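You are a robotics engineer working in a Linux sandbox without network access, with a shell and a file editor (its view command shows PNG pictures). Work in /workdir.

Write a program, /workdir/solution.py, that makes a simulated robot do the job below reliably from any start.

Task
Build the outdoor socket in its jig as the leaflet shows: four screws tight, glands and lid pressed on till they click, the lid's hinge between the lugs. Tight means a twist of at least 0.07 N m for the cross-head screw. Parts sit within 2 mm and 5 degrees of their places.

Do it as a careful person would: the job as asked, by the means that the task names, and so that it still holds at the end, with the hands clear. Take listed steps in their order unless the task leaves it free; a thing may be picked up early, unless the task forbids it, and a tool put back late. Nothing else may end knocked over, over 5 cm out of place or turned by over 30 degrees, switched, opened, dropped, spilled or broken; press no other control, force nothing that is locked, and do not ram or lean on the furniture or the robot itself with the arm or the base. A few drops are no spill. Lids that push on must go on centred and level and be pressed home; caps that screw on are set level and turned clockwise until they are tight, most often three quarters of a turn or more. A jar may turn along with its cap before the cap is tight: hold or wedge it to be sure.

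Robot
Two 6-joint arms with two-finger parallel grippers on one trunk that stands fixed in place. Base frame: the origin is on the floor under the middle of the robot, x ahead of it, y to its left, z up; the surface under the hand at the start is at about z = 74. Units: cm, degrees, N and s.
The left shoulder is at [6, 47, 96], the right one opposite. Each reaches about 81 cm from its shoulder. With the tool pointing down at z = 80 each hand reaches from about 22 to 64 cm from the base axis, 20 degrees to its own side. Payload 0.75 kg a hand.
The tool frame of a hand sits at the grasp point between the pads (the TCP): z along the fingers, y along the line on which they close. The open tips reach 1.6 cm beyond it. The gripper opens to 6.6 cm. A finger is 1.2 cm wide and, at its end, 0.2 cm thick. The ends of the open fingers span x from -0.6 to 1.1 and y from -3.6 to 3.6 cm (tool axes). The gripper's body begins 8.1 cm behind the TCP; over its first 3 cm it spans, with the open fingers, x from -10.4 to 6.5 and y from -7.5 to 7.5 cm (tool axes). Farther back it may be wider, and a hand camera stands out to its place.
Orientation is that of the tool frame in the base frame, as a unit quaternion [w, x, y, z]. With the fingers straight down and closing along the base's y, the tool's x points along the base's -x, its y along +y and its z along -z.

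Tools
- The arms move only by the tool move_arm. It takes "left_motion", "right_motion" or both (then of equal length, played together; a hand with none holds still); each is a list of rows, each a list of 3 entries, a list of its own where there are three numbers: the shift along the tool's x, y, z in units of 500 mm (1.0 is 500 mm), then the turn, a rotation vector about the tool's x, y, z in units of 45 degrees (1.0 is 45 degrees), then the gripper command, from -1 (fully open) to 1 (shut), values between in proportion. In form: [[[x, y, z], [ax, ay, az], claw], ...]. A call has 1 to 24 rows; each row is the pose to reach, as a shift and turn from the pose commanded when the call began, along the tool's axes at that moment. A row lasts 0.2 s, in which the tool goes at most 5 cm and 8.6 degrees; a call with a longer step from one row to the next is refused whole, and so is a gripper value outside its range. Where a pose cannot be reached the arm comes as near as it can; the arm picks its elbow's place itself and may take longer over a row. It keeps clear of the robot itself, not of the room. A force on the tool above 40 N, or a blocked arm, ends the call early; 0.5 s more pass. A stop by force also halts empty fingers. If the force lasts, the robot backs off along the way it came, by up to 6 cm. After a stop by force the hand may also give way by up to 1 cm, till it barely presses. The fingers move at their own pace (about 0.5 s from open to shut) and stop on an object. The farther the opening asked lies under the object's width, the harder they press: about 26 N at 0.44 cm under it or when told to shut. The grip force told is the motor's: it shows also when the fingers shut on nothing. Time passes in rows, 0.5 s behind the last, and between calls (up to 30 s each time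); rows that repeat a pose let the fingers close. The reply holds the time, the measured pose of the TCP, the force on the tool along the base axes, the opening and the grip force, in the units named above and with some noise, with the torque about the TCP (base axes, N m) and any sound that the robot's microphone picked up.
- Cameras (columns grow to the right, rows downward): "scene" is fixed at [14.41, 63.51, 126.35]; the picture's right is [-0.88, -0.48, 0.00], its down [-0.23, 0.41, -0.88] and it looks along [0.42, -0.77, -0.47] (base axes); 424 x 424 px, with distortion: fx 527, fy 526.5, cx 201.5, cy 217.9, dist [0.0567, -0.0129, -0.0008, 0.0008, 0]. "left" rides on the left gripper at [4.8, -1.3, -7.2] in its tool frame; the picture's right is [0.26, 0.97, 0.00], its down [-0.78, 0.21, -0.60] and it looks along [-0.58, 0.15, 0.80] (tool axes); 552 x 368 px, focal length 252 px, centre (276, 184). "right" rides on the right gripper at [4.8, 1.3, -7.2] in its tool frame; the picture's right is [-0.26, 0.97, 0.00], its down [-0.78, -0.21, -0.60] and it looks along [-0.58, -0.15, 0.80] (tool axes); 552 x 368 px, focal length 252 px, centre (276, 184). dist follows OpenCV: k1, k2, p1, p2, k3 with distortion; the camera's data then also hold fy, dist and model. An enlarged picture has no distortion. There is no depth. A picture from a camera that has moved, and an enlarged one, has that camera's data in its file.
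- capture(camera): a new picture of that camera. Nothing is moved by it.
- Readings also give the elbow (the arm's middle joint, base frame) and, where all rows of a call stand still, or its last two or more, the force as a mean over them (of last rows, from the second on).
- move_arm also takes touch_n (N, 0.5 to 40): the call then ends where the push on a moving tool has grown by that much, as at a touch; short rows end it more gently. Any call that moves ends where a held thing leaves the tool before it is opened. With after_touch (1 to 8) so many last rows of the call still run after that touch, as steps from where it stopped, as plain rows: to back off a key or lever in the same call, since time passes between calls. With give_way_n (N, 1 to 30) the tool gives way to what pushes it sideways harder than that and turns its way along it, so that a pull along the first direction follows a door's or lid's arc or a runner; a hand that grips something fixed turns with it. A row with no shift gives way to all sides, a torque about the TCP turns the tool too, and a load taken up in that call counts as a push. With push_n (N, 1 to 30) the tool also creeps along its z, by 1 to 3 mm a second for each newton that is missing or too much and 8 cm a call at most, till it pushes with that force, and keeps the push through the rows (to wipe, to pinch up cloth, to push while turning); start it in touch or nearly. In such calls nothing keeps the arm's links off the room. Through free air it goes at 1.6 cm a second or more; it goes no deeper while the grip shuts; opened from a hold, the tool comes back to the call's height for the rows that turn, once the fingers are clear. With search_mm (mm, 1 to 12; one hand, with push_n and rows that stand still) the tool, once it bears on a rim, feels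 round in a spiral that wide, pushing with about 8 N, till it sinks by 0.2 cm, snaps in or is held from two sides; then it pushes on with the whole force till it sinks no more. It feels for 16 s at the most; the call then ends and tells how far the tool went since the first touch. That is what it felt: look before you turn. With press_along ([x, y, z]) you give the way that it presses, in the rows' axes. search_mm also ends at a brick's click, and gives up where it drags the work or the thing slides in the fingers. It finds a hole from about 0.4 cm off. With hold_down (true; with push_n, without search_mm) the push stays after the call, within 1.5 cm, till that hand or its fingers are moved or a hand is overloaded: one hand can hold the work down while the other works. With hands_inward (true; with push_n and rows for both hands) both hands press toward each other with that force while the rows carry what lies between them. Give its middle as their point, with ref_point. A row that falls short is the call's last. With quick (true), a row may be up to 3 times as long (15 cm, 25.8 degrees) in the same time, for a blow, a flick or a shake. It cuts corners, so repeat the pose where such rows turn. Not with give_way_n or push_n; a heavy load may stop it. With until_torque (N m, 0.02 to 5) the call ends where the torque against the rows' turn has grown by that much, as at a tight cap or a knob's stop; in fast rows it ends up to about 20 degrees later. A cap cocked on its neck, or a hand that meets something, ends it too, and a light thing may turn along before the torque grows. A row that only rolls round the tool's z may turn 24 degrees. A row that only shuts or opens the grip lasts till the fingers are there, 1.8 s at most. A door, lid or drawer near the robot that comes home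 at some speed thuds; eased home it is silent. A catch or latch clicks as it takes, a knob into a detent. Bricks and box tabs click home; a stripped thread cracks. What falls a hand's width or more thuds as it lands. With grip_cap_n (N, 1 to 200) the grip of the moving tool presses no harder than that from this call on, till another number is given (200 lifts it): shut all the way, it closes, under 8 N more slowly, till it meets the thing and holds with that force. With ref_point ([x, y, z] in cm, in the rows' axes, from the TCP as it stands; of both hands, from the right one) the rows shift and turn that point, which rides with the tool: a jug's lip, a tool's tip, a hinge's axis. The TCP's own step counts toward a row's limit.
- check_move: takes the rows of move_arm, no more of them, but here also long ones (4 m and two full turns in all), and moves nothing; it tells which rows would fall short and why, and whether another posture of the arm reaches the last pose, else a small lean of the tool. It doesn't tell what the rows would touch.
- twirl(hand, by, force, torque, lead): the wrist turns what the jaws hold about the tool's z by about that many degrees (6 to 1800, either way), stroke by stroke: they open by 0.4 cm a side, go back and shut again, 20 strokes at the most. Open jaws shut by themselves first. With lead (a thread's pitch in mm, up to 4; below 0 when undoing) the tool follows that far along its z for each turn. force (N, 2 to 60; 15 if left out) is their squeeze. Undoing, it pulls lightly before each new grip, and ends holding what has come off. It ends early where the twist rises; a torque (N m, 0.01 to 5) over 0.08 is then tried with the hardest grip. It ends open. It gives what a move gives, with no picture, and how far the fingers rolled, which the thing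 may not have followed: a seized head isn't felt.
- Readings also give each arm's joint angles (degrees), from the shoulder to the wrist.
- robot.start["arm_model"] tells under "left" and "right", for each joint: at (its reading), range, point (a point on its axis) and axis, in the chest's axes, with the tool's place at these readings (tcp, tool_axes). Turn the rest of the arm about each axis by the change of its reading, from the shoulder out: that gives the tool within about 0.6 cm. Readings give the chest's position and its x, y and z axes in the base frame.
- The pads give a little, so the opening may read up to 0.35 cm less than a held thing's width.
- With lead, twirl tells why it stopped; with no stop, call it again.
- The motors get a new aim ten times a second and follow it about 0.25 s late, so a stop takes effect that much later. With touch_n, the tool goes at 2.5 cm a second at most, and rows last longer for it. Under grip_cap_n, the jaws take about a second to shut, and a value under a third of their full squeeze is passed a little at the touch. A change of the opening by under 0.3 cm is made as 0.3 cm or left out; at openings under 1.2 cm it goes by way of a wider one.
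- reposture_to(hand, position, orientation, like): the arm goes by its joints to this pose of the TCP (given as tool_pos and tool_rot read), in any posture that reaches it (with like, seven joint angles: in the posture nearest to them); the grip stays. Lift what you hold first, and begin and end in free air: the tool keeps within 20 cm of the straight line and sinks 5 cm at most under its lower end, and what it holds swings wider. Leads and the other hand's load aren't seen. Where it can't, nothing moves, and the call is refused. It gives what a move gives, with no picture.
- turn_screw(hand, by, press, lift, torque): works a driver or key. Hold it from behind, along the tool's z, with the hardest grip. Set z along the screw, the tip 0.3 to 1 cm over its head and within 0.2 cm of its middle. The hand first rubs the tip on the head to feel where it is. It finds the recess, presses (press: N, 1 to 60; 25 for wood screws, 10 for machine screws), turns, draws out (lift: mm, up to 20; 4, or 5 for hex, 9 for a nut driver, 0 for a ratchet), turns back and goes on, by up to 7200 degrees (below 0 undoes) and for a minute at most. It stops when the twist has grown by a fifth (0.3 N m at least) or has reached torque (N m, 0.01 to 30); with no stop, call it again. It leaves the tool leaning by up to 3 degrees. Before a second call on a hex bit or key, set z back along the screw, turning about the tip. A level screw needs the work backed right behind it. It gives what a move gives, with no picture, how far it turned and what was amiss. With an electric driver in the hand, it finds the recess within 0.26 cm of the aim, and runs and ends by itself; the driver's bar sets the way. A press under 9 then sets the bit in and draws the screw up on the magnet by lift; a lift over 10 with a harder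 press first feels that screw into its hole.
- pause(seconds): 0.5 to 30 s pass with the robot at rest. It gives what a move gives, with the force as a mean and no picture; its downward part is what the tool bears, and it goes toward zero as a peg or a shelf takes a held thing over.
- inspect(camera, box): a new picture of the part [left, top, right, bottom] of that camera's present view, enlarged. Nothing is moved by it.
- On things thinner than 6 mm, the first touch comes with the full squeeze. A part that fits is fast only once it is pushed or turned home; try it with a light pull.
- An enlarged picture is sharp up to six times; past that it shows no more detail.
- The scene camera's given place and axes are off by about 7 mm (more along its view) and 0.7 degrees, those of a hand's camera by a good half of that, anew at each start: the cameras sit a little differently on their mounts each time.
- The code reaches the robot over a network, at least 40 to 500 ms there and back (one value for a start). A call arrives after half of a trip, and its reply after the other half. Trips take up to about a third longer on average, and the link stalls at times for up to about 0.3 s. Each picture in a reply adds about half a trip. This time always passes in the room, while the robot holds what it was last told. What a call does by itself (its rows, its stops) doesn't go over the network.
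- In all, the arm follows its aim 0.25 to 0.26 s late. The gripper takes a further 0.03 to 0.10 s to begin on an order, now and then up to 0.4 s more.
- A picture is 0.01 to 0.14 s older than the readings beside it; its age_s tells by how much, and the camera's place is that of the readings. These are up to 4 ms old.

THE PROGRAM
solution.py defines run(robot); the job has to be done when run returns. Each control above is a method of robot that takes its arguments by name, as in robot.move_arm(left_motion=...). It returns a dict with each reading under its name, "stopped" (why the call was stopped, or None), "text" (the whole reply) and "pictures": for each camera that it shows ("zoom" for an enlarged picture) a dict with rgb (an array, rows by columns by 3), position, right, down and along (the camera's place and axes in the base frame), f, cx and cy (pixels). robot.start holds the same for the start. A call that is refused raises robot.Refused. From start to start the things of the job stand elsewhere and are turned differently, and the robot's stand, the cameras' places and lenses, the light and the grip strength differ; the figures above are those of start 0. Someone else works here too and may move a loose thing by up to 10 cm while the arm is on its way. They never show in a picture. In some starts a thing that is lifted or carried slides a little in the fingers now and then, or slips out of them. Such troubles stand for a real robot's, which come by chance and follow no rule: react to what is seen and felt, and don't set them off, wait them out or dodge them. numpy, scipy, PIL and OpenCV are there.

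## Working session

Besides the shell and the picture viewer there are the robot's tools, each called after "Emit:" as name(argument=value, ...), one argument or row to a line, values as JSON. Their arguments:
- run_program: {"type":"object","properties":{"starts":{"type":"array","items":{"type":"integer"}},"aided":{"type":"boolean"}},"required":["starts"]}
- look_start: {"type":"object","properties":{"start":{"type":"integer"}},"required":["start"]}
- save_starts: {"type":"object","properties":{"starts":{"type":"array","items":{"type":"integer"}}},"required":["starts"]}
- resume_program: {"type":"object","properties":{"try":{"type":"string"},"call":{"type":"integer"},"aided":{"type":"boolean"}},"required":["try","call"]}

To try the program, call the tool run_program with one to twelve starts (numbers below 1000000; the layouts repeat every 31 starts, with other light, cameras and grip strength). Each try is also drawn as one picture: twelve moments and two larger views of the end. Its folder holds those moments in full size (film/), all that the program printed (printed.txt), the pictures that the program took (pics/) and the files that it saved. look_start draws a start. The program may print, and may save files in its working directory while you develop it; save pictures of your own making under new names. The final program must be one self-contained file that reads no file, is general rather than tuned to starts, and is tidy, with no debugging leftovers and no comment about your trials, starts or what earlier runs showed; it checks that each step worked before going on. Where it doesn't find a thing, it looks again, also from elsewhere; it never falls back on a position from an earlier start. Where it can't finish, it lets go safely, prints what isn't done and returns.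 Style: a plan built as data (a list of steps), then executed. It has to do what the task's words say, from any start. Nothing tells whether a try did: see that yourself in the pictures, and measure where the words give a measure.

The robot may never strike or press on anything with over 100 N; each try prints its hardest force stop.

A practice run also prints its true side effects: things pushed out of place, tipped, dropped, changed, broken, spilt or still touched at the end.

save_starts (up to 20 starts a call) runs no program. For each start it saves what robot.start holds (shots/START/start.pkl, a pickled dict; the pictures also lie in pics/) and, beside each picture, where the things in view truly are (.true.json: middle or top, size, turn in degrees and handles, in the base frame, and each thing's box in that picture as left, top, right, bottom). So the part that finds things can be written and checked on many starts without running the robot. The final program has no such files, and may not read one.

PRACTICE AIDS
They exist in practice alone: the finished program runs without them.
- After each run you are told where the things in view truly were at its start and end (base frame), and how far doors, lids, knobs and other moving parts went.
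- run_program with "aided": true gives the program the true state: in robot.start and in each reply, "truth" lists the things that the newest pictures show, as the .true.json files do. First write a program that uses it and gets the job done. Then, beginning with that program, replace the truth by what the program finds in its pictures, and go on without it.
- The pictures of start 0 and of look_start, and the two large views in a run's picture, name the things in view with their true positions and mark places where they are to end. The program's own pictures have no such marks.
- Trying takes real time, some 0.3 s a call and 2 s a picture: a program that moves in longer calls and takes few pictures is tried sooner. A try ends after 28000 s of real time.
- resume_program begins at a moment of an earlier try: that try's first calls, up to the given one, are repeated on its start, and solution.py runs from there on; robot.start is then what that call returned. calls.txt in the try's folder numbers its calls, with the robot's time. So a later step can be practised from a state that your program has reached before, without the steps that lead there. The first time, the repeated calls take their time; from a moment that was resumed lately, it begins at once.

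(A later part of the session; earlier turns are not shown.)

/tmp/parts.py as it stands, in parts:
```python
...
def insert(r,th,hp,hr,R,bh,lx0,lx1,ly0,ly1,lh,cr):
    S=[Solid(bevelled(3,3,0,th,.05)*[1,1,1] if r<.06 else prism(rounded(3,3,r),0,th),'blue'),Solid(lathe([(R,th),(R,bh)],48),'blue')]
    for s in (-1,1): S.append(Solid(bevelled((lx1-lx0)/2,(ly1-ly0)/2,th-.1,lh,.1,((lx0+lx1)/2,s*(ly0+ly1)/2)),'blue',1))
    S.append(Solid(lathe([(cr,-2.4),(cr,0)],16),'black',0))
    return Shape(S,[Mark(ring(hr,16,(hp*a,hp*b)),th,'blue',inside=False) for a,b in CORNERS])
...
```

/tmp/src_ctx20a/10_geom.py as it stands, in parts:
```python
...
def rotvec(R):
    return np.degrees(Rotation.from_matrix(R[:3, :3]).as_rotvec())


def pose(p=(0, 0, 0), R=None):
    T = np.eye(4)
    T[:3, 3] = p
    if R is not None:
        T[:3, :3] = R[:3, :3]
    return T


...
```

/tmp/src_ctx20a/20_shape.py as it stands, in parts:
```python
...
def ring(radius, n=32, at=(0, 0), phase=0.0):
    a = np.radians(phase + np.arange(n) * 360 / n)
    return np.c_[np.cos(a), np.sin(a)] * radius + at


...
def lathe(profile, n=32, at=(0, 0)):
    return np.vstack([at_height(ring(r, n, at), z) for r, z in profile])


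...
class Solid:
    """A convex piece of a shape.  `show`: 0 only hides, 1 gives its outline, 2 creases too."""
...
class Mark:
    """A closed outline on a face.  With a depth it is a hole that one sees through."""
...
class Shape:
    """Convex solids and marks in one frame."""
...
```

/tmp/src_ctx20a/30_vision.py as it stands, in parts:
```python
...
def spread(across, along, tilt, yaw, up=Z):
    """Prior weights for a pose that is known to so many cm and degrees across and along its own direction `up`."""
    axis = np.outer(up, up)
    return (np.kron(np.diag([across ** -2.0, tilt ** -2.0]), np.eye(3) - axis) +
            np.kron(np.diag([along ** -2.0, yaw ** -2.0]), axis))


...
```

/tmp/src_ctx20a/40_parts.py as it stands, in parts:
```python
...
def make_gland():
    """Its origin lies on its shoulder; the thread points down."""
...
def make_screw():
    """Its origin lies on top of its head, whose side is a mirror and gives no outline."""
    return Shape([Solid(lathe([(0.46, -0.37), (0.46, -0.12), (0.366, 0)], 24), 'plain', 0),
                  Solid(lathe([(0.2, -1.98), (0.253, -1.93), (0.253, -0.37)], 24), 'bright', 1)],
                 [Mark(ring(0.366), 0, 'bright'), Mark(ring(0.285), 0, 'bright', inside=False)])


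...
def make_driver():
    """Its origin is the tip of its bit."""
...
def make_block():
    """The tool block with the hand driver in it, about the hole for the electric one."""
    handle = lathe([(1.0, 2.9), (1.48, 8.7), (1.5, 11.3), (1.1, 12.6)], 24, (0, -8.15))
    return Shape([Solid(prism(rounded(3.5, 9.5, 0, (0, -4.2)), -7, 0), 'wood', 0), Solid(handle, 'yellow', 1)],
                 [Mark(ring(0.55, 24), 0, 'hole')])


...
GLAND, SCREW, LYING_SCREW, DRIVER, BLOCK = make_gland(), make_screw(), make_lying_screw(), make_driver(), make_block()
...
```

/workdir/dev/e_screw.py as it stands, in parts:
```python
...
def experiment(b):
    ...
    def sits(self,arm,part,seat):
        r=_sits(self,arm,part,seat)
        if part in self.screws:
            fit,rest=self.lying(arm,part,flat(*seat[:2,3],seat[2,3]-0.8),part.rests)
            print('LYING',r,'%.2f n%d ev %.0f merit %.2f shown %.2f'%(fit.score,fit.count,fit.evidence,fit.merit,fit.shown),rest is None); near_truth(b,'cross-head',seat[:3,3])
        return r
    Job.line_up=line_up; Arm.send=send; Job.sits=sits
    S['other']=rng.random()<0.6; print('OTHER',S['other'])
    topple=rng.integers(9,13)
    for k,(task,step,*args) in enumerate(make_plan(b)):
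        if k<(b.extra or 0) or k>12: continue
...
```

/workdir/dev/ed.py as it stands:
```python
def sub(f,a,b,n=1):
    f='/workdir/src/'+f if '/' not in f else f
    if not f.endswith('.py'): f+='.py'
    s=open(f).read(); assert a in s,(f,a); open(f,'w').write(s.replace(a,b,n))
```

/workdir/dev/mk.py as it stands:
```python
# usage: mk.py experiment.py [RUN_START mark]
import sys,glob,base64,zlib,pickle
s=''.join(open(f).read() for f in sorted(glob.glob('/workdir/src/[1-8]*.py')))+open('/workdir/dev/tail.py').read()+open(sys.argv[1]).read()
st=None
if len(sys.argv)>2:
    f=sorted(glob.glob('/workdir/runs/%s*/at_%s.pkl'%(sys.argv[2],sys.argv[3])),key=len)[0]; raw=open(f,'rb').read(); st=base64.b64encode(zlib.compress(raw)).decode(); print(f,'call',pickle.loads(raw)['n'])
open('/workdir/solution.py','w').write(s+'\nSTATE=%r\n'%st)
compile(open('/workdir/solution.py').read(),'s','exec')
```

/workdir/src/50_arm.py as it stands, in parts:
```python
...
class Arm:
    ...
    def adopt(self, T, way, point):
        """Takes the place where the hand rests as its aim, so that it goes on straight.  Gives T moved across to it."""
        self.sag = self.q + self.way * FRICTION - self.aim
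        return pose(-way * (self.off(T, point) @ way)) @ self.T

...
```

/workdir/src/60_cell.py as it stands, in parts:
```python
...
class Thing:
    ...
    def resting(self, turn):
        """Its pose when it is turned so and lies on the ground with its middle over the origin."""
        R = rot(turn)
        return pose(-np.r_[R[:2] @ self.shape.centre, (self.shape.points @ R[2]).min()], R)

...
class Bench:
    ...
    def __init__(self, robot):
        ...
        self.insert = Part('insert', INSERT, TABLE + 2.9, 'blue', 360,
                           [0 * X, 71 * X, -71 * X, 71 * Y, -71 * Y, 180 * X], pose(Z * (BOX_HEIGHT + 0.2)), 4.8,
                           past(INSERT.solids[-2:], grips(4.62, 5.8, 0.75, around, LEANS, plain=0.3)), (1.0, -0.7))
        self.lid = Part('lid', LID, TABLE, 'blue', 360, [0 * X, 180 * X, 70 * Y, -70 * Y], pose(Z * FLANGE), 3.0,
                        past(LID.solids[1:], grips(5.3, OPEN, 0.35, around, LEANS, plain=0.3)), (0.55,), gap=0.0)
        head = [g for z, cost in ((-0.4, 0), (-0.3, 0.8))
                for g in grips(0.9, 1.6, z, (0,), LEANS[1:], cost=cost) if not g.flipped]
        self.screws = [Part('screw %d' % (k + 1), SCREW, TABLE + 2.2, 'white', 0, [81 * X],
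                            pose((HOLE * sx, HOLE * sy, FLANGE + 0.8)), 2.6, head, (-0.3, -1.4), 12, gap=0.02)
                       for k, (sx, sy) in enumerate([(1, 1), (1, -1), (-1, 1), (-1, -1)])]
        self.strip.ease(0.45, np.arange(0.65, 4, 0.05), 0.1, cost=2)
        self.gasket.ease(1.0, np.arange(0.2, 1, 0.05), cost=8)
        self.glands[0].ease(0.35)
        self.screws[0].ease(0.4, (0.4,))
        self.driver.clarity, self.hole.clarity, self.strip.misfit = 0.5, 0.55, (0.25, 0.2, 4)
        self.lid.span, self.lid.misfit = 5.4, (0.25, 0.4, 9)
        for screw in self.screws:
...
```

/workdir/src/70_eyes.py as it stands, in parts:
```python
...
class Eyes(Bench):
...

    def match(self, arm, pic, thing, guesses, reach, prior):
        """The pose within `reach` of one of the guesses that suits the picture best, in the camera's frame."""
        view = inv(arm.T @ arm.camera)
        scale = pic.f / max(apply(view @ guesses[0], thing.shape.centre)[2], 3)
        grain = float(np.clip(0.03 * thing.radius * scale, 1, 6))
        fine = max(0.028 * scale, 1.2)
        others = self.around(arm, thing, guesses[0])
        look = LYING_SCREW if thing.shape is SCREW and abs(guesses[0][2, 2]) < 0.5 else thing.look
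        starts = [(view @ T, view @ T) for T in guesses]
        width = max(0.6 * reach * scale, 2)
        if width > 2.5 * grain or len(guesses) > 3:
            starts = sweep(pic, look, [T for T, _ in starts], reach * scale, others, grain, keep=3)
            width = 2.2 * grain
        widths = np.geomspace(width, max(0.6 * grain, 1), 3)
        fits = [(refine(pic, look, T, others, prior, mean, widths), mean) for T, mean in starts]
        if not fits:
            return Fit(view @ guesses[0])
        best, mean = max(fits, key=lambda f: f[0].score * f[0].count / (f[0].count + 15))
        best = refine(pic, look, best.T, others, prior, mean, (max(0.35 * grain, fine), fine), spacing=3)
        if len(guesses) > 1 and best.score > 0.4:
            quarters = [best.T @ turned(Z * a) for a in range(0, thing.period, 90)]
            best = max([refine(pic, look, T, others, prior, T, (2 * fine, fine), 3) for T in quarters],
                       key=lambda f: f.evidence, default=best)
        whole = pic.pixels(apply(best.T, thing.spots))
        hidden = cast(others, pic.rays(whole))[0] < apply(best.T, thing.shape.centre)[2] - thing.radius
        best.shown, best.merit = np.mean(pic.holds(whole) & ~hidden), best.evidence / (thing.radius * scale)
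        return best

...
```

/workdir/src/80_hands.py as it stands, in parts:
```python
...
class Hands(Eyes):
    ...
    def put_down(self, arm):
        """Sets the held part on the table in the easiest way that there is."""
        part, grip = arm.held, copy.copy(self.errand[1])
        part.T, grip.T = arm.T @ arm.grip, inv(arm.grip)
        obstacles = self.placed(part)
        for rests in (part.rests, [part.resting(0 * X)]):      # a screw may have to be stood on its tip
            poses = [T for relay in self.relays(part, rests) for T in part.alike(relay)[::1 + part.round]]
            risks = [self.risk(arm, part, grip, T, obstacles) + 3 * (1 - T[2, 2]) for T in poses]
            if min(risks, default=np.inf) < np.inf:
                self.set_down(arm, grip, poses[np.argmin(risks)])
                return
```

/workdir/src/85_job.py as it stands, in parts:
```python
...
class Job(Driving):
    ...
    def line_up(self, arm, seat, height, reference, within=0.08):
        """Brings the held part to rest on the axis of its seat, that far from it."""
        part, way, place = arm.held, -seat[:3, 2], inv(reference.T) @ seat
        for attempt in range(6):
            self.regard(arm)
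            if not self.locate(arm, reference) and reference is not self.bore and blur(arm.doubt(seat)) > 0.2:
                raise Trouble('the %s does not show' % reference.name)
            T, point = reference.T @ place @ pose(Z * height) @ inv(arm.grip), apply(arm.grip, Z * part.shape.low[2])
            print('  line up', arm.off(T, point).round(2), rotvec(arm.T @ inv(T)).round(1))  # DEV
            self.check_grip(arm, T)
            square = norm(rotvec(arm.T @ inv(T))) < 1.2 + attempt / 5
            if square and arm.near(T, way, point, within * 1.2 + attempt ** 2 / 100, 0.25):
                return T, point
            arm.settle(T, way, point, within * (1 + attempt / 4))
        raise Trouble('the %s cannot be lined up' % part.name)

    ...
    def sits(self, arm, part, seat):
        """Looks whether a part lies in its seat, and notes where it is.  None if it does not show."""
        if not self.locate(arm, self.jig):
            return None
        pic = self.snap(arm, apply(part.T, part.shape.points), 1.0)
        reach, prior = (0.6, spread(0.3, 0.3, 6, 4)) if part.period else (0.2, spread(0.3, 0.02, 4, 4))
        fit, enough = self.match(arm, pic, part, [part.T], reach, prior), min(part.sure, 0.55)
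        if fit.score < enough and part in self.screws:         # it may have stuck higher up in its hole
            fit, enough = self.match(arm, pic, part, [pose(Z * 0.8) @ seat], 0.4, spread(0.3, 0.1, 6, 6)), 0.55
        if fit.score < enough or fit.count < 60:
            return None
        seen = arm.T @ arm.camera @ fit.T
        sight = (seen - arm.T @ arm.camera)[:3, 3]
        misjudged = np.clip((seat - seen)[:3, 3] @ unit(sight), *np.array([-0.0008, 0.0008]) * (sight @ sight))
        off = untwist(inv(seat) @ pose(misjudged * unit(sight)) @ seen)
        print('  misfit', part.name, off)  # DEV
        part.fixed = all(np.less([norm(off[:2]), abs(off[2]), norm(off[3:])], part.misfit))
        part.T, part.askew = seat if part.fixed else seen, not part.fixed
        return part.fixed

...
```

```bash
cd /workdir; export OMP_NUM_THREADS=1 OPENBLAS_NUM_THREADS=1; python3 dev/vv.py 3 0.9 075_238:190 075_238:192 075_238:193 075_238:194 075_238:195 075_238:196; cat src/50_arm.py
```

```text
# ---------------------------------------------------------------- the arms

class Trouble(Exception):
    """A step did not go as it should."""


class Slipped(Trouble):
    """What the hand held has left it."""


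OPEN = 6.6
TIP = np.array([0.375, 0, 1.6])          # between the fingers' ends, in the tool's frame
TOOL_AXES = np.array([[0.0, 0, 1], [0, 1, 0], [-1, 0, 0]])
# Joints: heading, upper arm's pitch, elbow's bend, forearm's roll, wrist's pitch, wrist's roll.
JOINT_LOW = np.array([-170, -175, 5, -175, -100, -175.0])
JOINT_HIGH = np.array([170, -9.2, 140, 175, 121, 175.0])
MARGINS = np.array([1, 1, 3, 2, 1, 2])                       # how much room to its limits each needs
EASY = np.array([0, -60, 60, 0, 60, 0.0])
FRICTION = np.array([0.35, 0.72, 0.5, 0.15, 0.2, 0.25])      # half of each joint's dead band
SAG = np.array([0, 0.65, -0.25, 0, 0.35, 0])                 # where each rests, from its aim
STIFFNESS = np.array([125.0, 440, 390, 100, 200, 60])        # N cm per degree
# How far the readings may be off: for each joint, for the shoulder's place, and for what is left over at the tool.
ERRORS = np.array([0.7, 0.6, 0.6, 2.0, 1.6, 2.5, 0.6, 0.6, 0.2, 0.06, 0.06, 0.06, 0.25, 0.25, 0.25])


def about(axis, angle):
    c, s = math.cos(math.radians(angle)), math.sin(math.radians(angle))
    return np.array([[[1, 0, 0], [0, c, -s], [0, s, c]], [[c, 0, s], [0, 1, 0], [-s, 0, c]],
                     [[c, -s, 0], [s, c, 0], [0, 0, 1]]][axis])


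class Arm:
    """One arm, steered by its joints so that their friction and softness can be made up for.

    The hand truly lies a little off the pose that the motors read.  A Kalman filter learns the
    `errors` behind that from what its camera sees.
    """

    def __init__(self, robot, side):
        self.robot, self.side = robot, side
        self.sign = 1 if side == 'right' else -1
        model = robot.start['arm_model'][side]
        points = np.array(model['point'])
        self.shoulder = points[1] + robot.start['chest position']
        self.upper, self.fore = norm(points[3] - points[1]), norm(points[5] - points[3])
        self.hand = norm(model['tcp'] - points[5])
        self.errors, self.covariance = np.zeros(len(ERRORS)), np.diag(ERRORS ** 2)
        self.held = self.grip = self.grasped = self.lifted = None
        self.heard = ''
        self.read(robot.start)
        self.lens = Picture(robot.start['pictures'][side])
        self.camera = inv(self.reading) @ self.lens.T
        self.aim, self.sighted, self.claw = self.q.copy(), self.q, -1.0
        self.sag, self.way = SAG.copy(), np.zeros(6)

    # ---- kinematics

    def read(self, reply):
        w, x, y, z = reply[self.side + '_tool_rot']
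        self.reading = pose(reply[self.side + '_tool_pos'], Rotation.from_quat([x, y, z, w]).as_matrix())
        wrist = np.array(reply[self.side + '_joint angles'][4:]) * (self.sign, 1, self.sign)
        self.q = min(self.postures(self.reading), key=lambda q: np.abs(wrap(q[3:] - wrist)).sum())
        self.width = reply[self.side + '_grip_width']
        self.force = np.array(reply.get(self.side + '_mean force', reply[self.side + '_wrist_force']))

    @property
    def T(self):
        return self.tool(self.q)

    def links(self, q):
        """The tool's pose as it would be read, and a point on each joint's axis with the axis."""
        base = about(2, q[0])
        elbow = self.shoulder + base @ about(1, q[1])[:, 0] * self.upper
        fore = base @ about(1, q[1] + q[2])
        wrist = elbow + fore[:, 0] * self.fore
        rolled = fore @ about(0, q[3])
        hand = rolled @ about(1, q[4]) @ about(0, q[5])
        points = np.array([self.shoulder, self.shoulder, elbow, wrist, wrist, wrist])
        axes = np.array([Z, base[:, 1], base[:, 1], fore[:, 0], rolled[:, 1], hand[:, 0]])
        return pose(wrist + hand[:, 0] * self.hand, hand @ TOOL_AXES), points, axes

    def true_links(self, q):
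        T, points, axes = self.links(q + self.errors[:6])
        return pose(self.errors[6:9]) @ T @ twist(self.errors[9:]), points + self.errors[6:9], axes

    def tool(self, q):
        return self.true_links(q)[0]

    def postures(self, reading):
        """The two sets of joint angles that give a reading, whether the joints allow them or not."""
        x, y, z = reading[:3, 3] - reading[:3, 2] * self.hand - self.shoulder
        c = (x * x + y * y + z * z - self.upper ** 2 - self.fore ** 2) / (2 * self.upper * self.fore)
        bend = math.acos(min(max(c, -1), 1))
        pitch = -math.atan2(z, math.hypot(x, y)) - math.atan2(
            self.fore * math.sin(bend), self.upper + self.fore * math.cos(bend))
        arm = [math.degrees(a) for a in (math.atan2(y, x), pitch, bend)]
        W = (about(2, arm[0]) @ about(1, arm[1] + arm[2])).T @ reading[:3, :3] @ TOOL_AXES.T
        a, b, c = np.degrees([math.atan2(W[1, 0], -W[2, 0]), math.acos(min(max(W[0, 0], -1), 1)),
                              math.atan2(W[0, 1], W[0, 2])])
        return np.array([arm + [a, b, c], arm + [wrap(a + 180), -b, wrap(c + 180)]])

    def true_postures(self, T):
        return self.postures(pose(-self.errors[6:9]) @ T @ twist(-self.errors[9:])) - self.errors[:6]

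    def solve(self, T, near=EASY, spare=0.0):
        """Joint angles for a tool pose, the wrist as near to `near` as may be; None if there are none."""
        both = self.true_postures(T)
        return min(both[self.leeway(both) > spare], key=lambda q: np.abs(q - near)[3:] @ (1, 1, 0.3), default=None)

    def nearest(self, T, q):
        """Joint angles near q for a tool pose, or None.  The hand leans a little about its fingers' ends if it must."""
        def miss(p):
            return untwist(inv(T @ pose(TIP)) @ self.tool(p) @ pose(TIP)) * (1, 1, 1, 0.03, 0.03, 0.03)

        found = self.solve(T, q)
        if found is None or np.abs(found - q).max() > 40:
            low, high = JOINT_LOW + 0.2 * MARGINS, JOINT_HIGH - 0.2 * MARGINS
            found = least_squares(lambda p: np.r_[miss(p), 0.002 * (p - q)],
                                  np.clip(q, low + 0.01, high - 0.01), bounds=(low, high)).x
        return found if norm(miss(found)) < 0.3 else None

    def through(self, poses, spare=0.0):
        """Joint angles for tool poses that lie near each other, all with the wrist bent the same way, or None."""
        def strain(way):
            return np.abs(way[0] - EASY)[3:] @ (1, 1, 0.3) + 100 * max(3 - self.leeway(way).min(), 0)

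        ways = np.stack([self.true_postures(T) for T in poses], 1)
        good = (self.leeway(ways).min(1) > spare) & (np.abs(ways - ways[:, :1]).max((1, 2)) < 45)
        return min(ways[good], key=strain, default=None)

    @staticmethod
    def leeway(q):
        return (np.minimum(q - JOINT_LOW, JOINT_HIGH - q) / MARGINS).min(-1)

    def line(self, T, step=1.0, q=None):
        """Joint angles along the straight way to a pose."""
        path = [self.q if q is None else q]
        start = self.tool(path[0])
        d = untwist(inv(start) @ T)
        count = int(np.ceil(max(norm(d[:3]) / step, norm(d[3:]) / (3 * step), 1e-3)))
        for k in range(1, count + 1):
            path.append(self.nearest(start @ twist(d * k / count), path[-1]))
            if path[-1] is None or np.abs(path[-1] - path[-2]).max() > 40:
                raise Trouble('the %s arm cannot go straight to where it should' % self.side)
        return path[1:]

    def give(self, q, force, point):
        """How far the joints yield to a force that the tool exerts at a point of its frame."""
        T, points, axes = self.links(q)
        return np.sum(axes * np.cross(apply(T, point) - points, force), 1) / STIFFNESS

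    @staticmethod
    def apart(a, b):
        return np.abs(a - b) @ (1, 1, 0.6, 0.3, 0.3, 0.2)

    def off(self, T, point=TIP):
        """From where a point of the tool would be at pose T to where it is."""
        return apply(self.T, point) - apply(T, point)

    # ---- errors of the readings

    def slopes(self, frame, q):
        """How each error shifts and turns a frame that rides with the tool, in that frame's own axes."""
        T, points, axes = self.true_links(q)
        turns = np.vstack([axes, np.zeros((6, 3)), T[:3, :3].T])
        shifts = np.radians(np.cross(turns, frame[:3, 3] - np.vstack([points, np.tile(T[:3, 3], (9, 1))])))
        shifts[6:12] = np.vstack([np.eye(3), T[:3, :3].T])
        return np.hstack([shifts @ frame[:3, :3], turns @ frame[:3, :3]]).T

    def doubt(self, frame, q=None):
        """Covariance of the pose in which the hand will find a frame of the room."""
        H = self.slopes(frame, self.q if q is None else q)
        return H @ self.covariance @ H.T

    def age(self):
        """What is left over at the tool holds only near the posture in which it was seen."""
        kept = np.r_[np.full(9, 0.99995), np.full(6, 0.85 * math.exp(-self.apart(self.q, self.sighted) / 40))]
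        self.covariance = self.covariance * np.outer(kept, kept) + np.diag((1 - kept ** 2) * ERRORS ** 2)
        self.errors, self.sighted = self.errors * kept, self.q

    def forget(self):
        self.covariance = self.covariance + np.diag(0.05 * ERRORS ** 2)

    def correct(self, seen, noise, known, loose, limit=60):
        """Learns from a thing that is `seen` in the tool's frame and `known` in the room, each with its covariance.

        Gives the thing's likeliest pose; None if the two differ by more than `limit` times their variance.
        """
        before, P = self.errors, self.covariance
        for _ in range(3):
            H = self.slopes(self.T @ seen, self.q)
            miss = untwist(inv(self.T @ seen) @ known) + H @ (self.errors - before)
            weight = inv(H @ P @ H.T + noise + loose)
            self.errors = before + P @ H.T @ weight @ miss
        print('    chi %.1f' % (miss @ weight @ miss), miss.round(2), np.sqrt(np.diag(noise)).round(2), self.errors[:9].round(1))  # DEV
        if miss @ weight @ miss > limit:
            self.errors = before
            return None
        self.covariance = P - P @ H.T @ weight @ H @ P
        return known @ twist(-loose @ weight @ miss)

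    # ---- moves

    def rows(self, aims):
        start = inv(self.links(self.aim)[0])
        steps = [untwist(start @ self.links(q)[0]) for q in aims]
        for last, d in zip(steps, steps[1:]):
            d[3:] = min(d[3:], d[3:] - 360 * unit(d[3:]), key=lambda turn: norm(turn - last[3:]))
        return {self.side + '_motion': [[(d[:3] / 50).tolist(), (d[3:] / 45).tolist(), float(self.claw)]
                                        for d in steps]}

    def allowed(self, path):
        """Whether the robot lets the arm along a path.  It is asked most closely where the wrist is nearly straight."""
        length = np.cumsum([1 + 40 / (abs(q[4]) + 4) for q in path])
        marks = np.unique(np.searchsorted(length, np.linspace(0, length[-1], 25)[1:]))
        return 'short' not in self.robot.check_move(**self.rows([path[k] for k in marks]))['text']

    def send(self, aims, rest=1, **options):
        """Has the motors run through these joint angles.  Tells why they stopped early, if so."""
        path = [self.aim]
        for q in aims:
            for pieces in itertools.count(1):
                piece = [path[-1] + (q - path[-1]) * k / pieces for k in range(pieces + 1)]
                tools = [self.links(p)[0] for p in piece]
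                steps = np.array([untwist(inv(a) @ b) for a, b in zip(tools, tools[1:])])
                if norm(steps[:, :3], axis=1).max() < 4.5 and norm(steps[:, 3:], axis=1).max() < 8:
                    break
            path += piece[1:]
        path = path[1:] + path[-1:] * rest
        for part in np.array_split(path, (len(path) + 23) // 24):
            reply = self.robot.move_arm(**self.rows(part), **options)
            self.read(reply)
            self.aim = part[-1].copy()
            self.heard += reply['text']
            if reply['stopped']:
                self.aim = self.q.copy()
            if self.held and self.width < max(self.grasped - 0.6, self.grasped / 2):
                lost, self.held = self.held, None
                lost.T = self.T @ self.grip
                lost.lose(fallen=True)
                raise Slipped('the %s slipped out of the fingers' % lost.name)
            if reply['stopped']:
                return reply['stopped']
            if 'out of reach' in reply['text']:
                self.reset()
                raise Trouble('the %s arm fell short of a pose' % self.side)
        return None

    def reset(self):
        """Makes the pose that is commanded the one that is read."""
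        x, y, z, w = Rotation.from_matrix(self.reading[:3, :3]).as_quat()
        self.aim = self.q.copy()
        with contextlib.suppress(self.robot.Refused):
            self.read(self.robot.reposture_to(hand=self.side, position=self.reading[:3, 3].tolist(),
                                              orientation=[w, x, y, z]))

    def follow(self, path, learn=0.6, rest=1, **options):
        """Runs the joints along a path, each aimed ahead by its friction and its sag."""
        start, last, aims = self.q, self.q, []
        way = np.where(np.abs(path[-1] - start) > 0.05, np.sign(path[-1] - start), 0)
        for k, q in enumerate(path):
            moving = np.abs(q - last) > 0.25
            way = np.where(moving, np.sign(q - last), way)
            last = np.where(moving, q, last)
            aims += [p + way * FRICTION - self.sag for p in ([start, q] if k == 0 else [q])]
        stopped = self.send(aims, rest, **options)
        if not stopped:
            moved = np.abs(np.array(path) - start).max(0) > 0.3
            self.sag += learn * np.clip(self.q - path[-1], -1.5, 1.5) * moved
        self.way = way
        return stopped

    def go(self, T, step=1.0, **options):
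        """Goes straight to a pose; more slowly where a load makes the arm trail so far that it counts as blocked."""
        for slowness in (1, 2, 4):
            stopped = self.follow(self.line(T, step / slowness), **options)
            if not stopped:
                return
            if 'blocked' not in stopped:
                break
        raise Trouble('the %s arm was stopped: %s' % (self.side, stopped))

    def settle(self, T, way=-Z, point=TIP, within=0.08, depth=0.2, tries=6):
        """Comes to rest at T with every joint last turned as it will turn when going on along `way`.

        Tells whether a point of the tool got to `within` of its place across that way, and to `depth` along it.
        """
        q = self.line(T)[-1]
        back = self.line(pose(-way * 0.7) @ T, q=q)[-1] - q
        back = np.where(back < 0, -1, 1) * np.maximum(np.abs(back), 0.4)
        for attempt in range(tries):
            lead = self.line(self.tool(q + back))
            stopped = self.follow(lead + [q + back * k for k in (1, 0.65, 0.35, 0.15, 0)],
                                  learn=max(0.8 / (1 + attempt / 2), 0.3), rest=2)
            if stopped:
                raise Trouble('the %s arm was stopped: %s' % (self.side, stopped))
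            if self.near(T, way, point, within, depth):
                return True
        return False

    def near(self, T, way, point, within, depth):
        off = self.off(T, point)
        return norm(np.cross(off, way)) < within and abs(off @ way) < depth

    def adopt(self, T, way, point):
        """Takes the place where the hand rests as its aim, so that it goes on straight.  Gives T moved across to it."""
        self.sag = self.q + self.way * FRICTION - self.aim
        return pose(-way * (self.off(T, point) @ way)) @ self.T

    def feel(self, T, way, beyond, point=TIP, force=3.0, step=0.2):
        """Steps along `way` to T and `beyond` till it meets that force.  Gives how far short of T it is."""
        short, free = -self.off(T, point) @ way, self.force
        for left in np.arange(short - step, -beyond - step, -step):
            q = self.line(pose(-way * left) @ T)[-1]
            self.way = np.where(np.abs(q - self.q) > 0.5, np.sign(q - self.q), self.way)
            stopped = self.send([q + self.way * FRICTION - self.sag], rest=2)
            short = -self.off(T, point) @ way
            print('   feel left %.2f short %.2f' % (left, short), self.off(T, point).round(2), (self.force - free).round(1))  # DEV
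            if stopped or (free - self.force) @ way > force or short - left > 0.6 + force / 12:
                break
        return short

    def wriggle(self, T, way, point, strokes, depth, tries=1):
        """Bears on toward T, beyond what the tool touches, to one side after another.

        With several `tries` for a stroke, each is aimed farther by what friction has held the tool back.
        Tells whether it got to `depth` of T.
        """
        lag = np.zeros(3)
        for stroke in strokes:
            for _ in range(tries):
                aim = pose(stroke + lag) @ T
                if self.solve(aim) is not None:
                    self.go(aim, learn=0, rest=2)
                off = self.off(T, point)
                print('   wriggle', np.round(stroke, 2), lag.round(2), off.round(2), self.force.round(1))  # DEV
                if -off @ way < depth:
                    return True
                miss = np.cross(way, np.cross(stroke - off, way))
                if tries > 1 and norm(miss) > 0.08:
                    lag = np.clip(lag + np.clip(miss, -0.25, 0.25), -0.8, 0.8)
                else:
                    break
            lag = lag / 2
        return False

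    def push(self, forces, point=TIP, T=None, rest=3):
        """Exerts these forces in turn at a point of the tool, which stays at T or where it is."""
        q = self.q if T is None else self.line(T)[-1]
        loads = [self.give(q, force, point) for force in forces]
        return self.send([q - self.sag + d + np.clip(2 * d, -0.7 * FRICTION, 0.7 * FRICTION) for d in loads], rest)

    def jaws(self, opening, squeeze=200):
        """Sets the opening; 0 shuts the fingers with at most that force."""
        self.claw = float(np.clip(1 - 2 * opening / OPEN, -1, 1))
        for _ in range(4):
            before = self.width
            self.send([self.aim], rest=4, grip_cap_n=squeeze)
            if abs(self.width - opening) < 0.15 or abs(self.width - before) < 0.05:
                break
```

View /tmp/a.png

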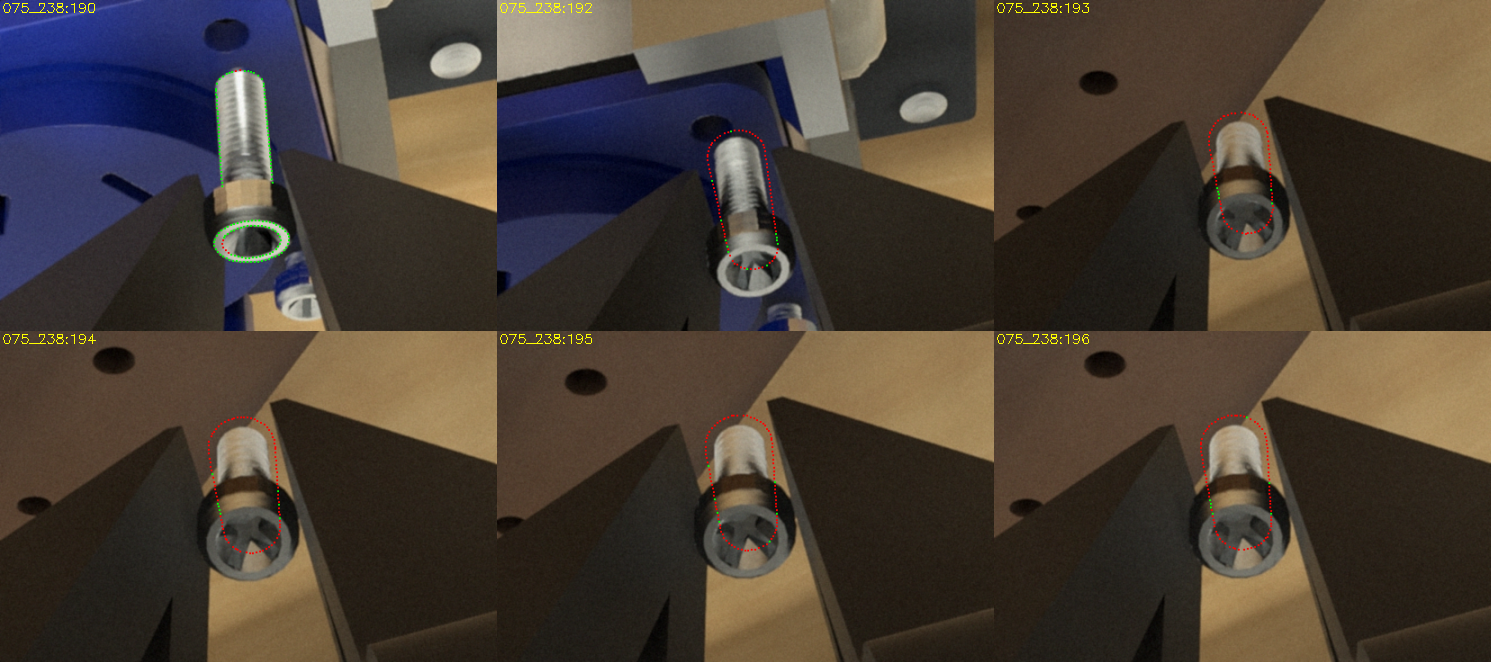

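```bash
cd /workdir; grep -n -i -B1 -A3 "screw" src/40_parts.py; cat dev/t_topple.py; cat src/20_shape.py
```

```text
3-
4:HOLE = 2.29          # the screw holes lie this far off both axes
5-BOX_HEIGHT = 5.0
6-POCKET = 0.76        # height of the rim of the pocket in the box
7-FLANGE = 5.6         # height of the insert's flange over the plate
--
11-GLAND_PLACES = [(2.05, y, 0) for y in (-3.5, 3.72)]                  # on the stand
12:SCREW_PLACES = [(-2.19, y, 0.9) for y in (5.5, 1.9, -1.7, -5.3)]
13-
14-
15-def make_jig():
--
91-
92:def make_screw():
93-    """Its origin lies on top of its head, whose side is a mirror and gives no outline."""
94-    return Shape([Solid(lathe([(0.46, -0.37), (0.46, -0.12), (0.366, 0)], 24), 'plain', 0),
95-                  Solid(lathe([(0.2, -1.98), (0.253, -1.93), (0.253, -0.37)], 24), 'bright', 1)],
--
98-
99:def make_lying_screw():
100:    """What shines of a screw that is seen from the side."""
101-    return Shape([Solid(lathe([(0.42, -0.37), (0.42, -0.12), (0.33, 0)], 24), 'bright', 1),
102-                  Solid(lathe([(0.15, -1.98), (0.2, -1.8), (0.2, -0.37)], 24), 'bright', 1)])
103-
--
136-JIG, BOX, STRIP, GASKET, INSERT, LID = make_jig(), make_box(), make_strip(), make_gasket(), make_insert(), make_lid()
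137:GLAND, SCREW, LYING_SCREW, DRIVER, BLOCK = make_gland(), make_screw(), make_lying_screw(), make_driver(), make_block()
138-BORE = Shape([Solid(prism(ring(0.55), -0.1, 0), 'wood', 0)], BLOCK.marks)
139:SCREW_HOLE = Shape([Solid(prism(ring(0.24), -0.1, 0), 'blue', 0)], [Mark(ring(0.24, 24), 0, 'blue', inside=False)])
140-STAND = Shape([Solid(prism(rounded(4.5, 8.5), -1.3, 0), 'brown', 1)])
141-REST = Shape([Solid(prism(rounded(4, 2), -1.3, -1.0), 'wood', 0)] +
142-             [Solid(prism(rounded(0.4, 1.9, 0, (x, 0)), -1.0, 0), 'wood', 0) for x in (-2.7, 2.7)])
import sys,re; sys.path.insert(0,'/workdir/dev')
from lib import *
# cases: run, picture, screw number, truth
def cases():
    out=[]
    for f in sorted(glob.glob('/workdir/runs/075_start*/dev.txt')):
        L=open(f).read().split('\n'); run=f.split('/')[-2]
        for i,l in enumerate(L):
            if l.startswith('LYING') and 'TRUTH' in L[i+1]:
                m=re.search(r'p(\d+)\] . sees screw (\d)',L[i-1]); t=re.search(r'\[(.*?)\] yaw (\S+) tilt (\S+)',L[i+1])
                out.append((run,int(m[1]),int(m[2]),np.array(t[1].split(','),float),float(t[3]),l.split()[1]))
    return out
def look_for(head,shank,mat,marks):
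    return Shape([Solid(lathe([(head, -0.37), (head, -0.12), (head-0.09, 0)], 24), mat, 1),
                  Solid(lathe([(shank-0.05, -1.98), (shank, -1.9), (shank, -0.37)], 24), 'bright', 1)],
                 [Mark(ring(0.285), 0, 'bright', inside=False)]*marks)
def fit_all(b,arm,pic,s,seat,look):
    hole=seat[:3,3]-0.8*Z; res=[]
    g=globals(); g['LYING_SCREW']=look; s.look=look
    st=b.match(arm,pic,s,[seat],0.2,spread(0.15,0.02,6,4))
    for tilt,lift in ((35,-0.4),(55,0.2),(78,0.25)):
        G=[]
        for a in range(0,360,15):
            R=rot(Z*a)@rot(X*tilt); mid=hole+Z*(lift+R[2,2]*1.0) + (R[:,2]*(1,1,0)*0.6 if tilt<40 else 0)
            G.append(pose(mid+R[:,2],R))
        f=b.match(arm,pic,s,G,0.4 if tilt<40 else 1.2,spread(0.5,0.5,8,8)); res.append(f)
    return st,res
if __name__=='__main__':
    look=look_for(float(sys.argv[1]),float(sys.argv[2]),sys.argv[3],int(sys.argv[4])); ims=[]; B={}
    for run,p,k,c,tilt,said in cases():
        if run not in B: B[run]=bench(run,'s9'),log(run)
        b,L=B[run]; e=L[p]; arm=stand_at(b,e); arm.width=6.6; pic=zoom(run,p); s=b.screws[k-1]; seat=b.jig.T@s.seat
        st,res=fit_all(b,arm,pic,s,seat,look); best=max(res,key=lambda f:f.evidence); W=arm.T@arm.camera@best.T
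        kind='stand' if tilt<20 and abs(c[2]-80.8)<.2 and norm(c[:2]-seat[:2,3])<1.5 else 'TOPPLED' if c[2]>81 else 'gone'
        print(kind,run[9:],p,said,'tilt',tilt,'| st %.2f %.0f |'%(st.score,st.evidence),' '.join('%.2f %.0f;'%(f.score,f.evidence) for f in res),'tilt %.0f z %.2f'%(angle_between(W[:3,2],Z),apply(W,-Z)[2]),'true z',c[2],'diff %.0f'%(best.evidence-st.evidence))
        if kind=='TOPPLED':
            im=draw(pic,[(look,best.T)],1,False); im=cv2.resize(im,None,fx=.6,fy=.6,interpolation=cv2.INTER_AREA); cv2.putText(im,'%s:%d'%(run[9:],p),(2,12),0,.45,(255,255,0),1); ims.append(im)
    save('/tmp/a.png',mont(ims,4))

# ---------------------------------------------------------------- shapes

# Where two materials meet, the one that comes first here tells the edge's look:
# weights of log red, green and blue that give a higher sum on its side.
LOOKS = {
    'blue': (-0.7, 0.0, 0.7), 'red': (0.7, -0.7, 0.0), 'yellow': (0.3, 0.3, -0.6), 'brass': (0.7, 0.0, -0.7),
    'hole': (0.0, -0.3, -0.7), 'black': (-0.6, -0.4, 0.0), 'white': (-0.5, 0.0, 1.2),
    'bright': (0.0, 0.3, 0.7), 'slate': (-0.9, -0.2, 0.2), 'steel': (-0.7, 0.0, 1.1),
    'brown': (1.0, -3.0, 1.8), 'wood': (0.0, 0.0, 0.0), 'plain': (0.0, 0.0, 0.0),
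}
MATERIAL = {name: i for i, name in enumerate(LOOKS)}
LOOK = np.array(list(LOOKS.values()), np.float32)


def ring(radius, n=32, at=(0, 0), phase=0.0):
    a = np.radians(phase + np.arange(n) * 360 / n)
    return np.c_[np.cos(a), np.sin(a)] * radius + at


def rounded(hx, hy, r=0.0, at=(0, 0), n=5):
    """Outline of a rectangle with round corners, anticlockwise."""
    out = []
    for k, (sx, sy) in enumerate([(1, 1), (-1, 1), (-1, -1), (1, -1)]):
        a = np.radians(90 * k + np.linspace(0, 90, n if r else 1))
        out.append(np.c_[sx * (hx - r) + r * np.cos(a), sy * (hy - r) + r * np.sin(a)])
    return np.vstack(out) + at


def at_height(outline, z):
    return np.c_[outline, np.full(len(outline), z)]


def prism(outline, z0, z1):
    return np.vstack([at_height(outline, z0), at_height(outline, z1)])


def lathe(profile, n=32, at=(0, 0)):
    return np.vstack([at_height(ring(r, n, at), z) for r, z in profile])


def bevelled(hx, hy, z0, z1, r, at=(0, 0)):
    """A block with all of its edges rounded."""
    out = []
    for a in np.radians([0, 30, 60, 85]):
        cut, rise = r * (1 - np.cos(a)), r * (1 - np.sin(a))
        out.append(prism(rounded(hx - cut, hy - cut, r - cut, at, 4), z0 + rise, z1 - rise))
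    return np.vstack(out)


class Solid:
    """A convex piece of a shape.  `show`: 0 only hides, 1 gives its outline, 2 creases too."""

    def __init__(self, points, material, show=2):
        hull = ConvexHull(points)
        self.points = hull.points[hull.vertices]
        self.material, self.show = MATERIAL[material], show
        eq = hull.equations
        self.planes = eq[np.unique(eq.round(5), axis=0, return_index=True)[1]]
        face, k = np.nonzero(hull.neighbors > np.arange(len(eq))[:, None])
        other = hull.neighbors[face, k]
        bend = np.sum(eq[face, :3] * eq[other, :3], 1)
        keep = bend < 0.99999
        face, k, other = face[keep], k[keep], other[keep]
        self.a = hull.points[hull.simplices[face, (k + 1) % 3]]
        self.b = hull.points[hull.simplices[face, (k + 2) % 3]]
        self.faces = eq[face], eq[other]
        self.sharp = bend[keep] < 0.6

    def moved(self, T):
        return Solid(apply(T, self.points), list(LOOKS)[self.material], self.show)

    def edges(self, eye):
        """Ends of the edges that may show, a direction across each, and its being a crease."""
        one, two = (f[:, :3] @ eye + f[:, 3] > 0 for f in self.faces)
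        crease = one & two & self.sharp & (self.show > 1)
        keep = ((one != two) | crease) & (self.show > 0)
        out = np.where(crease[:, None], self.faces[0][:, :3] - self.faces[1][:, :3],
                       self.faces[0][:, :3] + self.faces[1][:, :3])
        return self.a[keep], self.b[keep], out[keep], crease[keep]


class Mark:
    """A closed outline on a face.  With a depth it is a hole that one sees through."""

    def __init__(self, outline, z, material, frame=None, depth=0.0, inside=True):
        frame = np.eye(4) if frame is None else frame
        self.a = apply(frame, at_height(outline, z))
        self.b = np.roll(self.a, -1, 0)
        self.up = frame[:3, 2]
        self.out = unit(np.cross(self.b - self.a, self.up))
        self.material, self.depth, self.inside = MATERIAL[material], depth, inside

    def moved(self, T):
        mark, R = copy.copy(self), T[:3, :3].T
        mark.a, mark.b, mark.up, mark.out = apply(T, self.a), apply(T, self.b), self.up @ R, self.out @ R
        return mark

    def edges(self, eye):
        """Ends of the edges, the direction away from the material, and how far each is sunk."""
        sight = unit(eye - self.a)
        rise = sight @ self.up
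        far_wall = (np.sum(sight * self.out, 1) < 0) * self.depth
        keep = rise > 0.3
        if self.depth:
            centre = self.a.mean(0)
            shift = (sight / np.maximum(rise, 0.1)[:, None] - self.up) * self.depth
            moved = self.a + np.where(far_wall[:, None] > 0, shift, -shift)
            keep &= norm(moved - centre, axis=1) < norm(self.a - centre, axis=1)
        out = self.out if self.inside else -self.out
        return self.a[keep], self.b[keep], out[keep], far_wall[keep]


class Shape:
    """Convex solids and marks in one frame."""

    def __init__(self, solids, marks=()):
        self.solids, self.marks = list(solids), list(marks)
        self.points = np.vstack([s.points for s in self.solids])
        self.low, self.high = self.points.min(0), self.points.max(0)
        self.centre = (self.low + self.high) / 2
        self.planes = np.vstack([s.planes for s in self.solids]).astype(np.float32)
        self.first = np.cumsum([0] + [len(s.planes) for s in self.solids])[:-1]
        self.materials = np.array([s.material for s in self.solids])
        for s in self.solids:
            for one, two in (s.faces, s.faces[::-1]):
                s.sharp &= self.distance((s.a + s.b) / 2 + 0.03 * one[:, :3] - 0.02 * two[:, :3]) > 0

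    def cast(self, eye, rays):
        """For each ray eye + t * ray: the first t at which it hits, and the material there."""
        height = self.planes[:, :3] @ eye.astype(np.float32) + self.planes[:, 3]
        rate = self.planes[:, :3] @ rays.T.astype(np.float32)
        rate[rate == 0] = 1e-9
        t = -height[:, None] / rate
        enter = np.maximum.reduceat(np.where(rate < 0, t, -np.inf), self.first)
        leave = np.minimum.reduceat(np.where(rate > 0, t, np.inf), self.first)
        enter[(enter >= leave) | (enter < 0)] = np.inf
        return enter.min(0), self.materials[enter.argmin(0)]

    def distance(self, points):
        """How far outside the points are (a lower bound near corners; below 0 inside)."""
        height = self.planes[:, :3] @ points.T.astype(np.float32) + self.planes[:, 3:]
        return np.maximum.reduceat(height, self.first).min(0)
```

```bash
cd /workdir; export OMP_NUM_THREADS=1 OPENBLAS_NUM_THREADS=1; cp -r src /tmp/src_ctx21a; sed -n 92,104p src/40_parts.py; cat dev/ed.py; python3 - <<'E'
import sys; sys.path.insert(0,'dev')
from ed import sub
sub('40_parts','''def make_lying_screw():''','''def make_standing_screw():
    """A screw in the open, where the side of its head mirrors the light."""
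    return Shape([Solid(lathe([(0.45, -0.37), (0.45, -0.12), (0.36, 0)], 24), 'bright', 1),
                  Solid(lathe([(0.19, -1.98), (0.24, -1.9), (0.24, -0.37)], 24), 'bright', 1)],
                 [Mark(ring(0.285), 0, 'bright', inside=False)])


def make_lying_screw():''')
sub('40_parts','''GLAND, SCREW, LYING_SCREW, DRIVER, BLOCK = make_gland(), make_screw(), make_lying_screw(), make_driver(), make_block()
''','''GLAND, DRIVER, BLOCK = make_gland(), make_driver(), make_block()
SCREW, STANDING_SCREW, LYING_SCREW = make_screw(), make_standing_screw(), make_lying_screw()
''')
sub('70_eyes','''    def match(self, arm, pic, thing, guesses, reach, prior):''','''    def match(self, arm, pic, thing, guesses, reach, prior, look=None):''')
sub('70_eyes','''        look = LYING_SCREW if thing.shape is SCREW and abs(guesses[0][2, 2]) < 0.5 else thing.look
''','''        look = look or (LYING_SCREW if thing.shape is SCREW and abs(guesses[0][2, 2]) < 0.5 else thing.look)
''')
sub('85_job','''        reach, prior = (0.6, spread(0.3, 0.3, 6, 4)) if part.period else (0.2, spread(0.3, 0.02, 4, 4))
        fit, enough = self.match(arm, pic, part, [part.T], reach, prior), min(part.sure, 0.55)
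        if fit.score < enough and part in self.screws:         # it may have stuck higher up in its hole
            fit, enough = self.match(arm, pic, part, [pose(Z * 0.8) @ seat], 0.4, spread(0.3, 0.1, 6, 6)), 0.55
''','''        if part in self.screws:
            fit, enough = self.match(arm, pic, part, [seat], 0.2, spread(0.15, 0.02, 6, 4), STANDING_SCREW), 0.47
            if fit.score < enough:                             # it may have stuck higher up in its hole
                stuck, enough = pose(Z * 0.8) @ seat, 0.6
                fit = self.match(arm, pic, part, [stuck], 0.4, spread(0.3, 0.1, 6, 6), STANDING_SCREW)
        else:
            fit, enough = self.match(arm, pic, part, [part.T], 0.6, spread(0.3, 0.3, 6, 4)), min(part.sure, 0.55)
''')
sub('85_job','''                return T, point
            arm.settle''','''                return arm.adopt(T, way, point), point
            arm.settle''')
sub('60_cell',"2.6, head, (-0.3, -1.4), 12, gap=0.02)","2.6, head, (-0.3, -1.4), gap=0.02)")
sub('80_hands','''        for rests in (part.rests, [part.resting(0 * X)]):      # a screw may have to be stood on its tip
''','''        for rests in (part.rests, [pose(Z * 0.8) @ part.resting(rotvec(part.T))]):     # or else as it hangs
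''')
E
grep -n "line_up" src/*.py; python3 dev/clean.py
```

```text
def make_screw():
    """Its origin lies on top of its head, whose side is a mirror and gives no outline."""
    return Shape([Solid(lathe([(0.46, -0.37), (0.46, -0.12), (0.366, 0)], 24), 'plain', 0),
                  Solid(lathe([(0.2, -1.98), (0.253, -1.93), (0.253, -0.37)], 24), 'bright', 1)],
                 [Mark(ring(0.366), 0, 'bright'), Mark(ring(0.285), 0, 'bright', inside=False)])


def make_lying_screw():
    """What shines of a screw that is seen from the side."""
    return Shape([Solid(lathe([(0.42, -0.37), (0.42, -0.12), (0.33, 0)], 24), 'bright', 1),
                  Solid(lathe([(0.15, -1.98), (0.2, -1.8), (0.2, -0.37)], 24), 'bright', 1)])


def sub(f,a,b,n=1):
    f='/workdir/src/'+f if '/' not in f else f
    if not f.endswith('.py'): f+='.py'
    s=open(f).read(); assert a in s,(f,a); open(f,'w').write(s.replace(a,b,n))
src/85_job.py:112:    def line_up(self, arm, seat, height, reference, within=0.08):
src/85_job.py:228:        _, point = self.line_up(arm, seat, 5.9, self.jig, 0.1)
src/85_job.py:234:        self.line_up(arm, seat, 4.0, self.jig, 0.12)
src/85_job.py:235:        self.line_up(arm, seat, grip.drop, self.jig, 0.04)
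src/85_job.py:322:        _, point = self.line_up(arm, seat, 1.2, self.jig, 0.06)
src/85_job.py:330:        self.line_up(arm, seat, 1.3, self.jig, 0.12)
src/85_job.py:331:        self.line_up(arm, seat, grip.drop, self.jig, 0.06)
src/85_job.py:335:        self.line_up(arm, seat, 3.5, self.jig, 0.2)
src/85_job.py:336:        _, point = self.line_up(arm, seat, 2.0, self.jig, 0.05)
src/85_job.py:347:            above, point = self.line_up(arm, pose(aim, seat), 1.5, self.hole, 0.04)
src/85_job.py:371:        _, tip = self.line_up(arm, head, 0.6, self.jig, 0.15)
src/85_job.py:407:        _, tip = self.line_up(arm, pose(self.bore.T[:3, 3], mouth), 0.8, self.bore, 0.12)
src/85_job.py:417:        self.line_up(arm, seat, 1.8, self.jig, 0.15)
src/85_job.py:418:        _, point = self.line_up(arm, seat, 0.9, self.jig, 0.05)
attrs never read set()
globals never read []
2540 lines; over 120: 0 prints 3
```

```bash
cd /workdir; export OMP_NUM_THREADS=1 OPENBLAS_NUM_THREADS=1; python3 dev/mk.py dev/full.py; cat dev/full.py
```

```text
def experiment(b):
    import time,traceback
    for k,(task,step,*args) in enumerate(make_plan(b)):
        if k<(b.extra or 0): continue
        b.extra=k; mark(b,'s%d'%k); print('STEP',k,task); t0=time.process_time()
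        for attempt in range(7):
            try: step(*args); break
            except (Trouble,b.robot.Refused) as e: print('TROUBLE in',k,task,':',e)
        else: b.give_up(); return
        print('CPU %.0f'%(time.process_time()-t0))
    print('ALL DONE')
```

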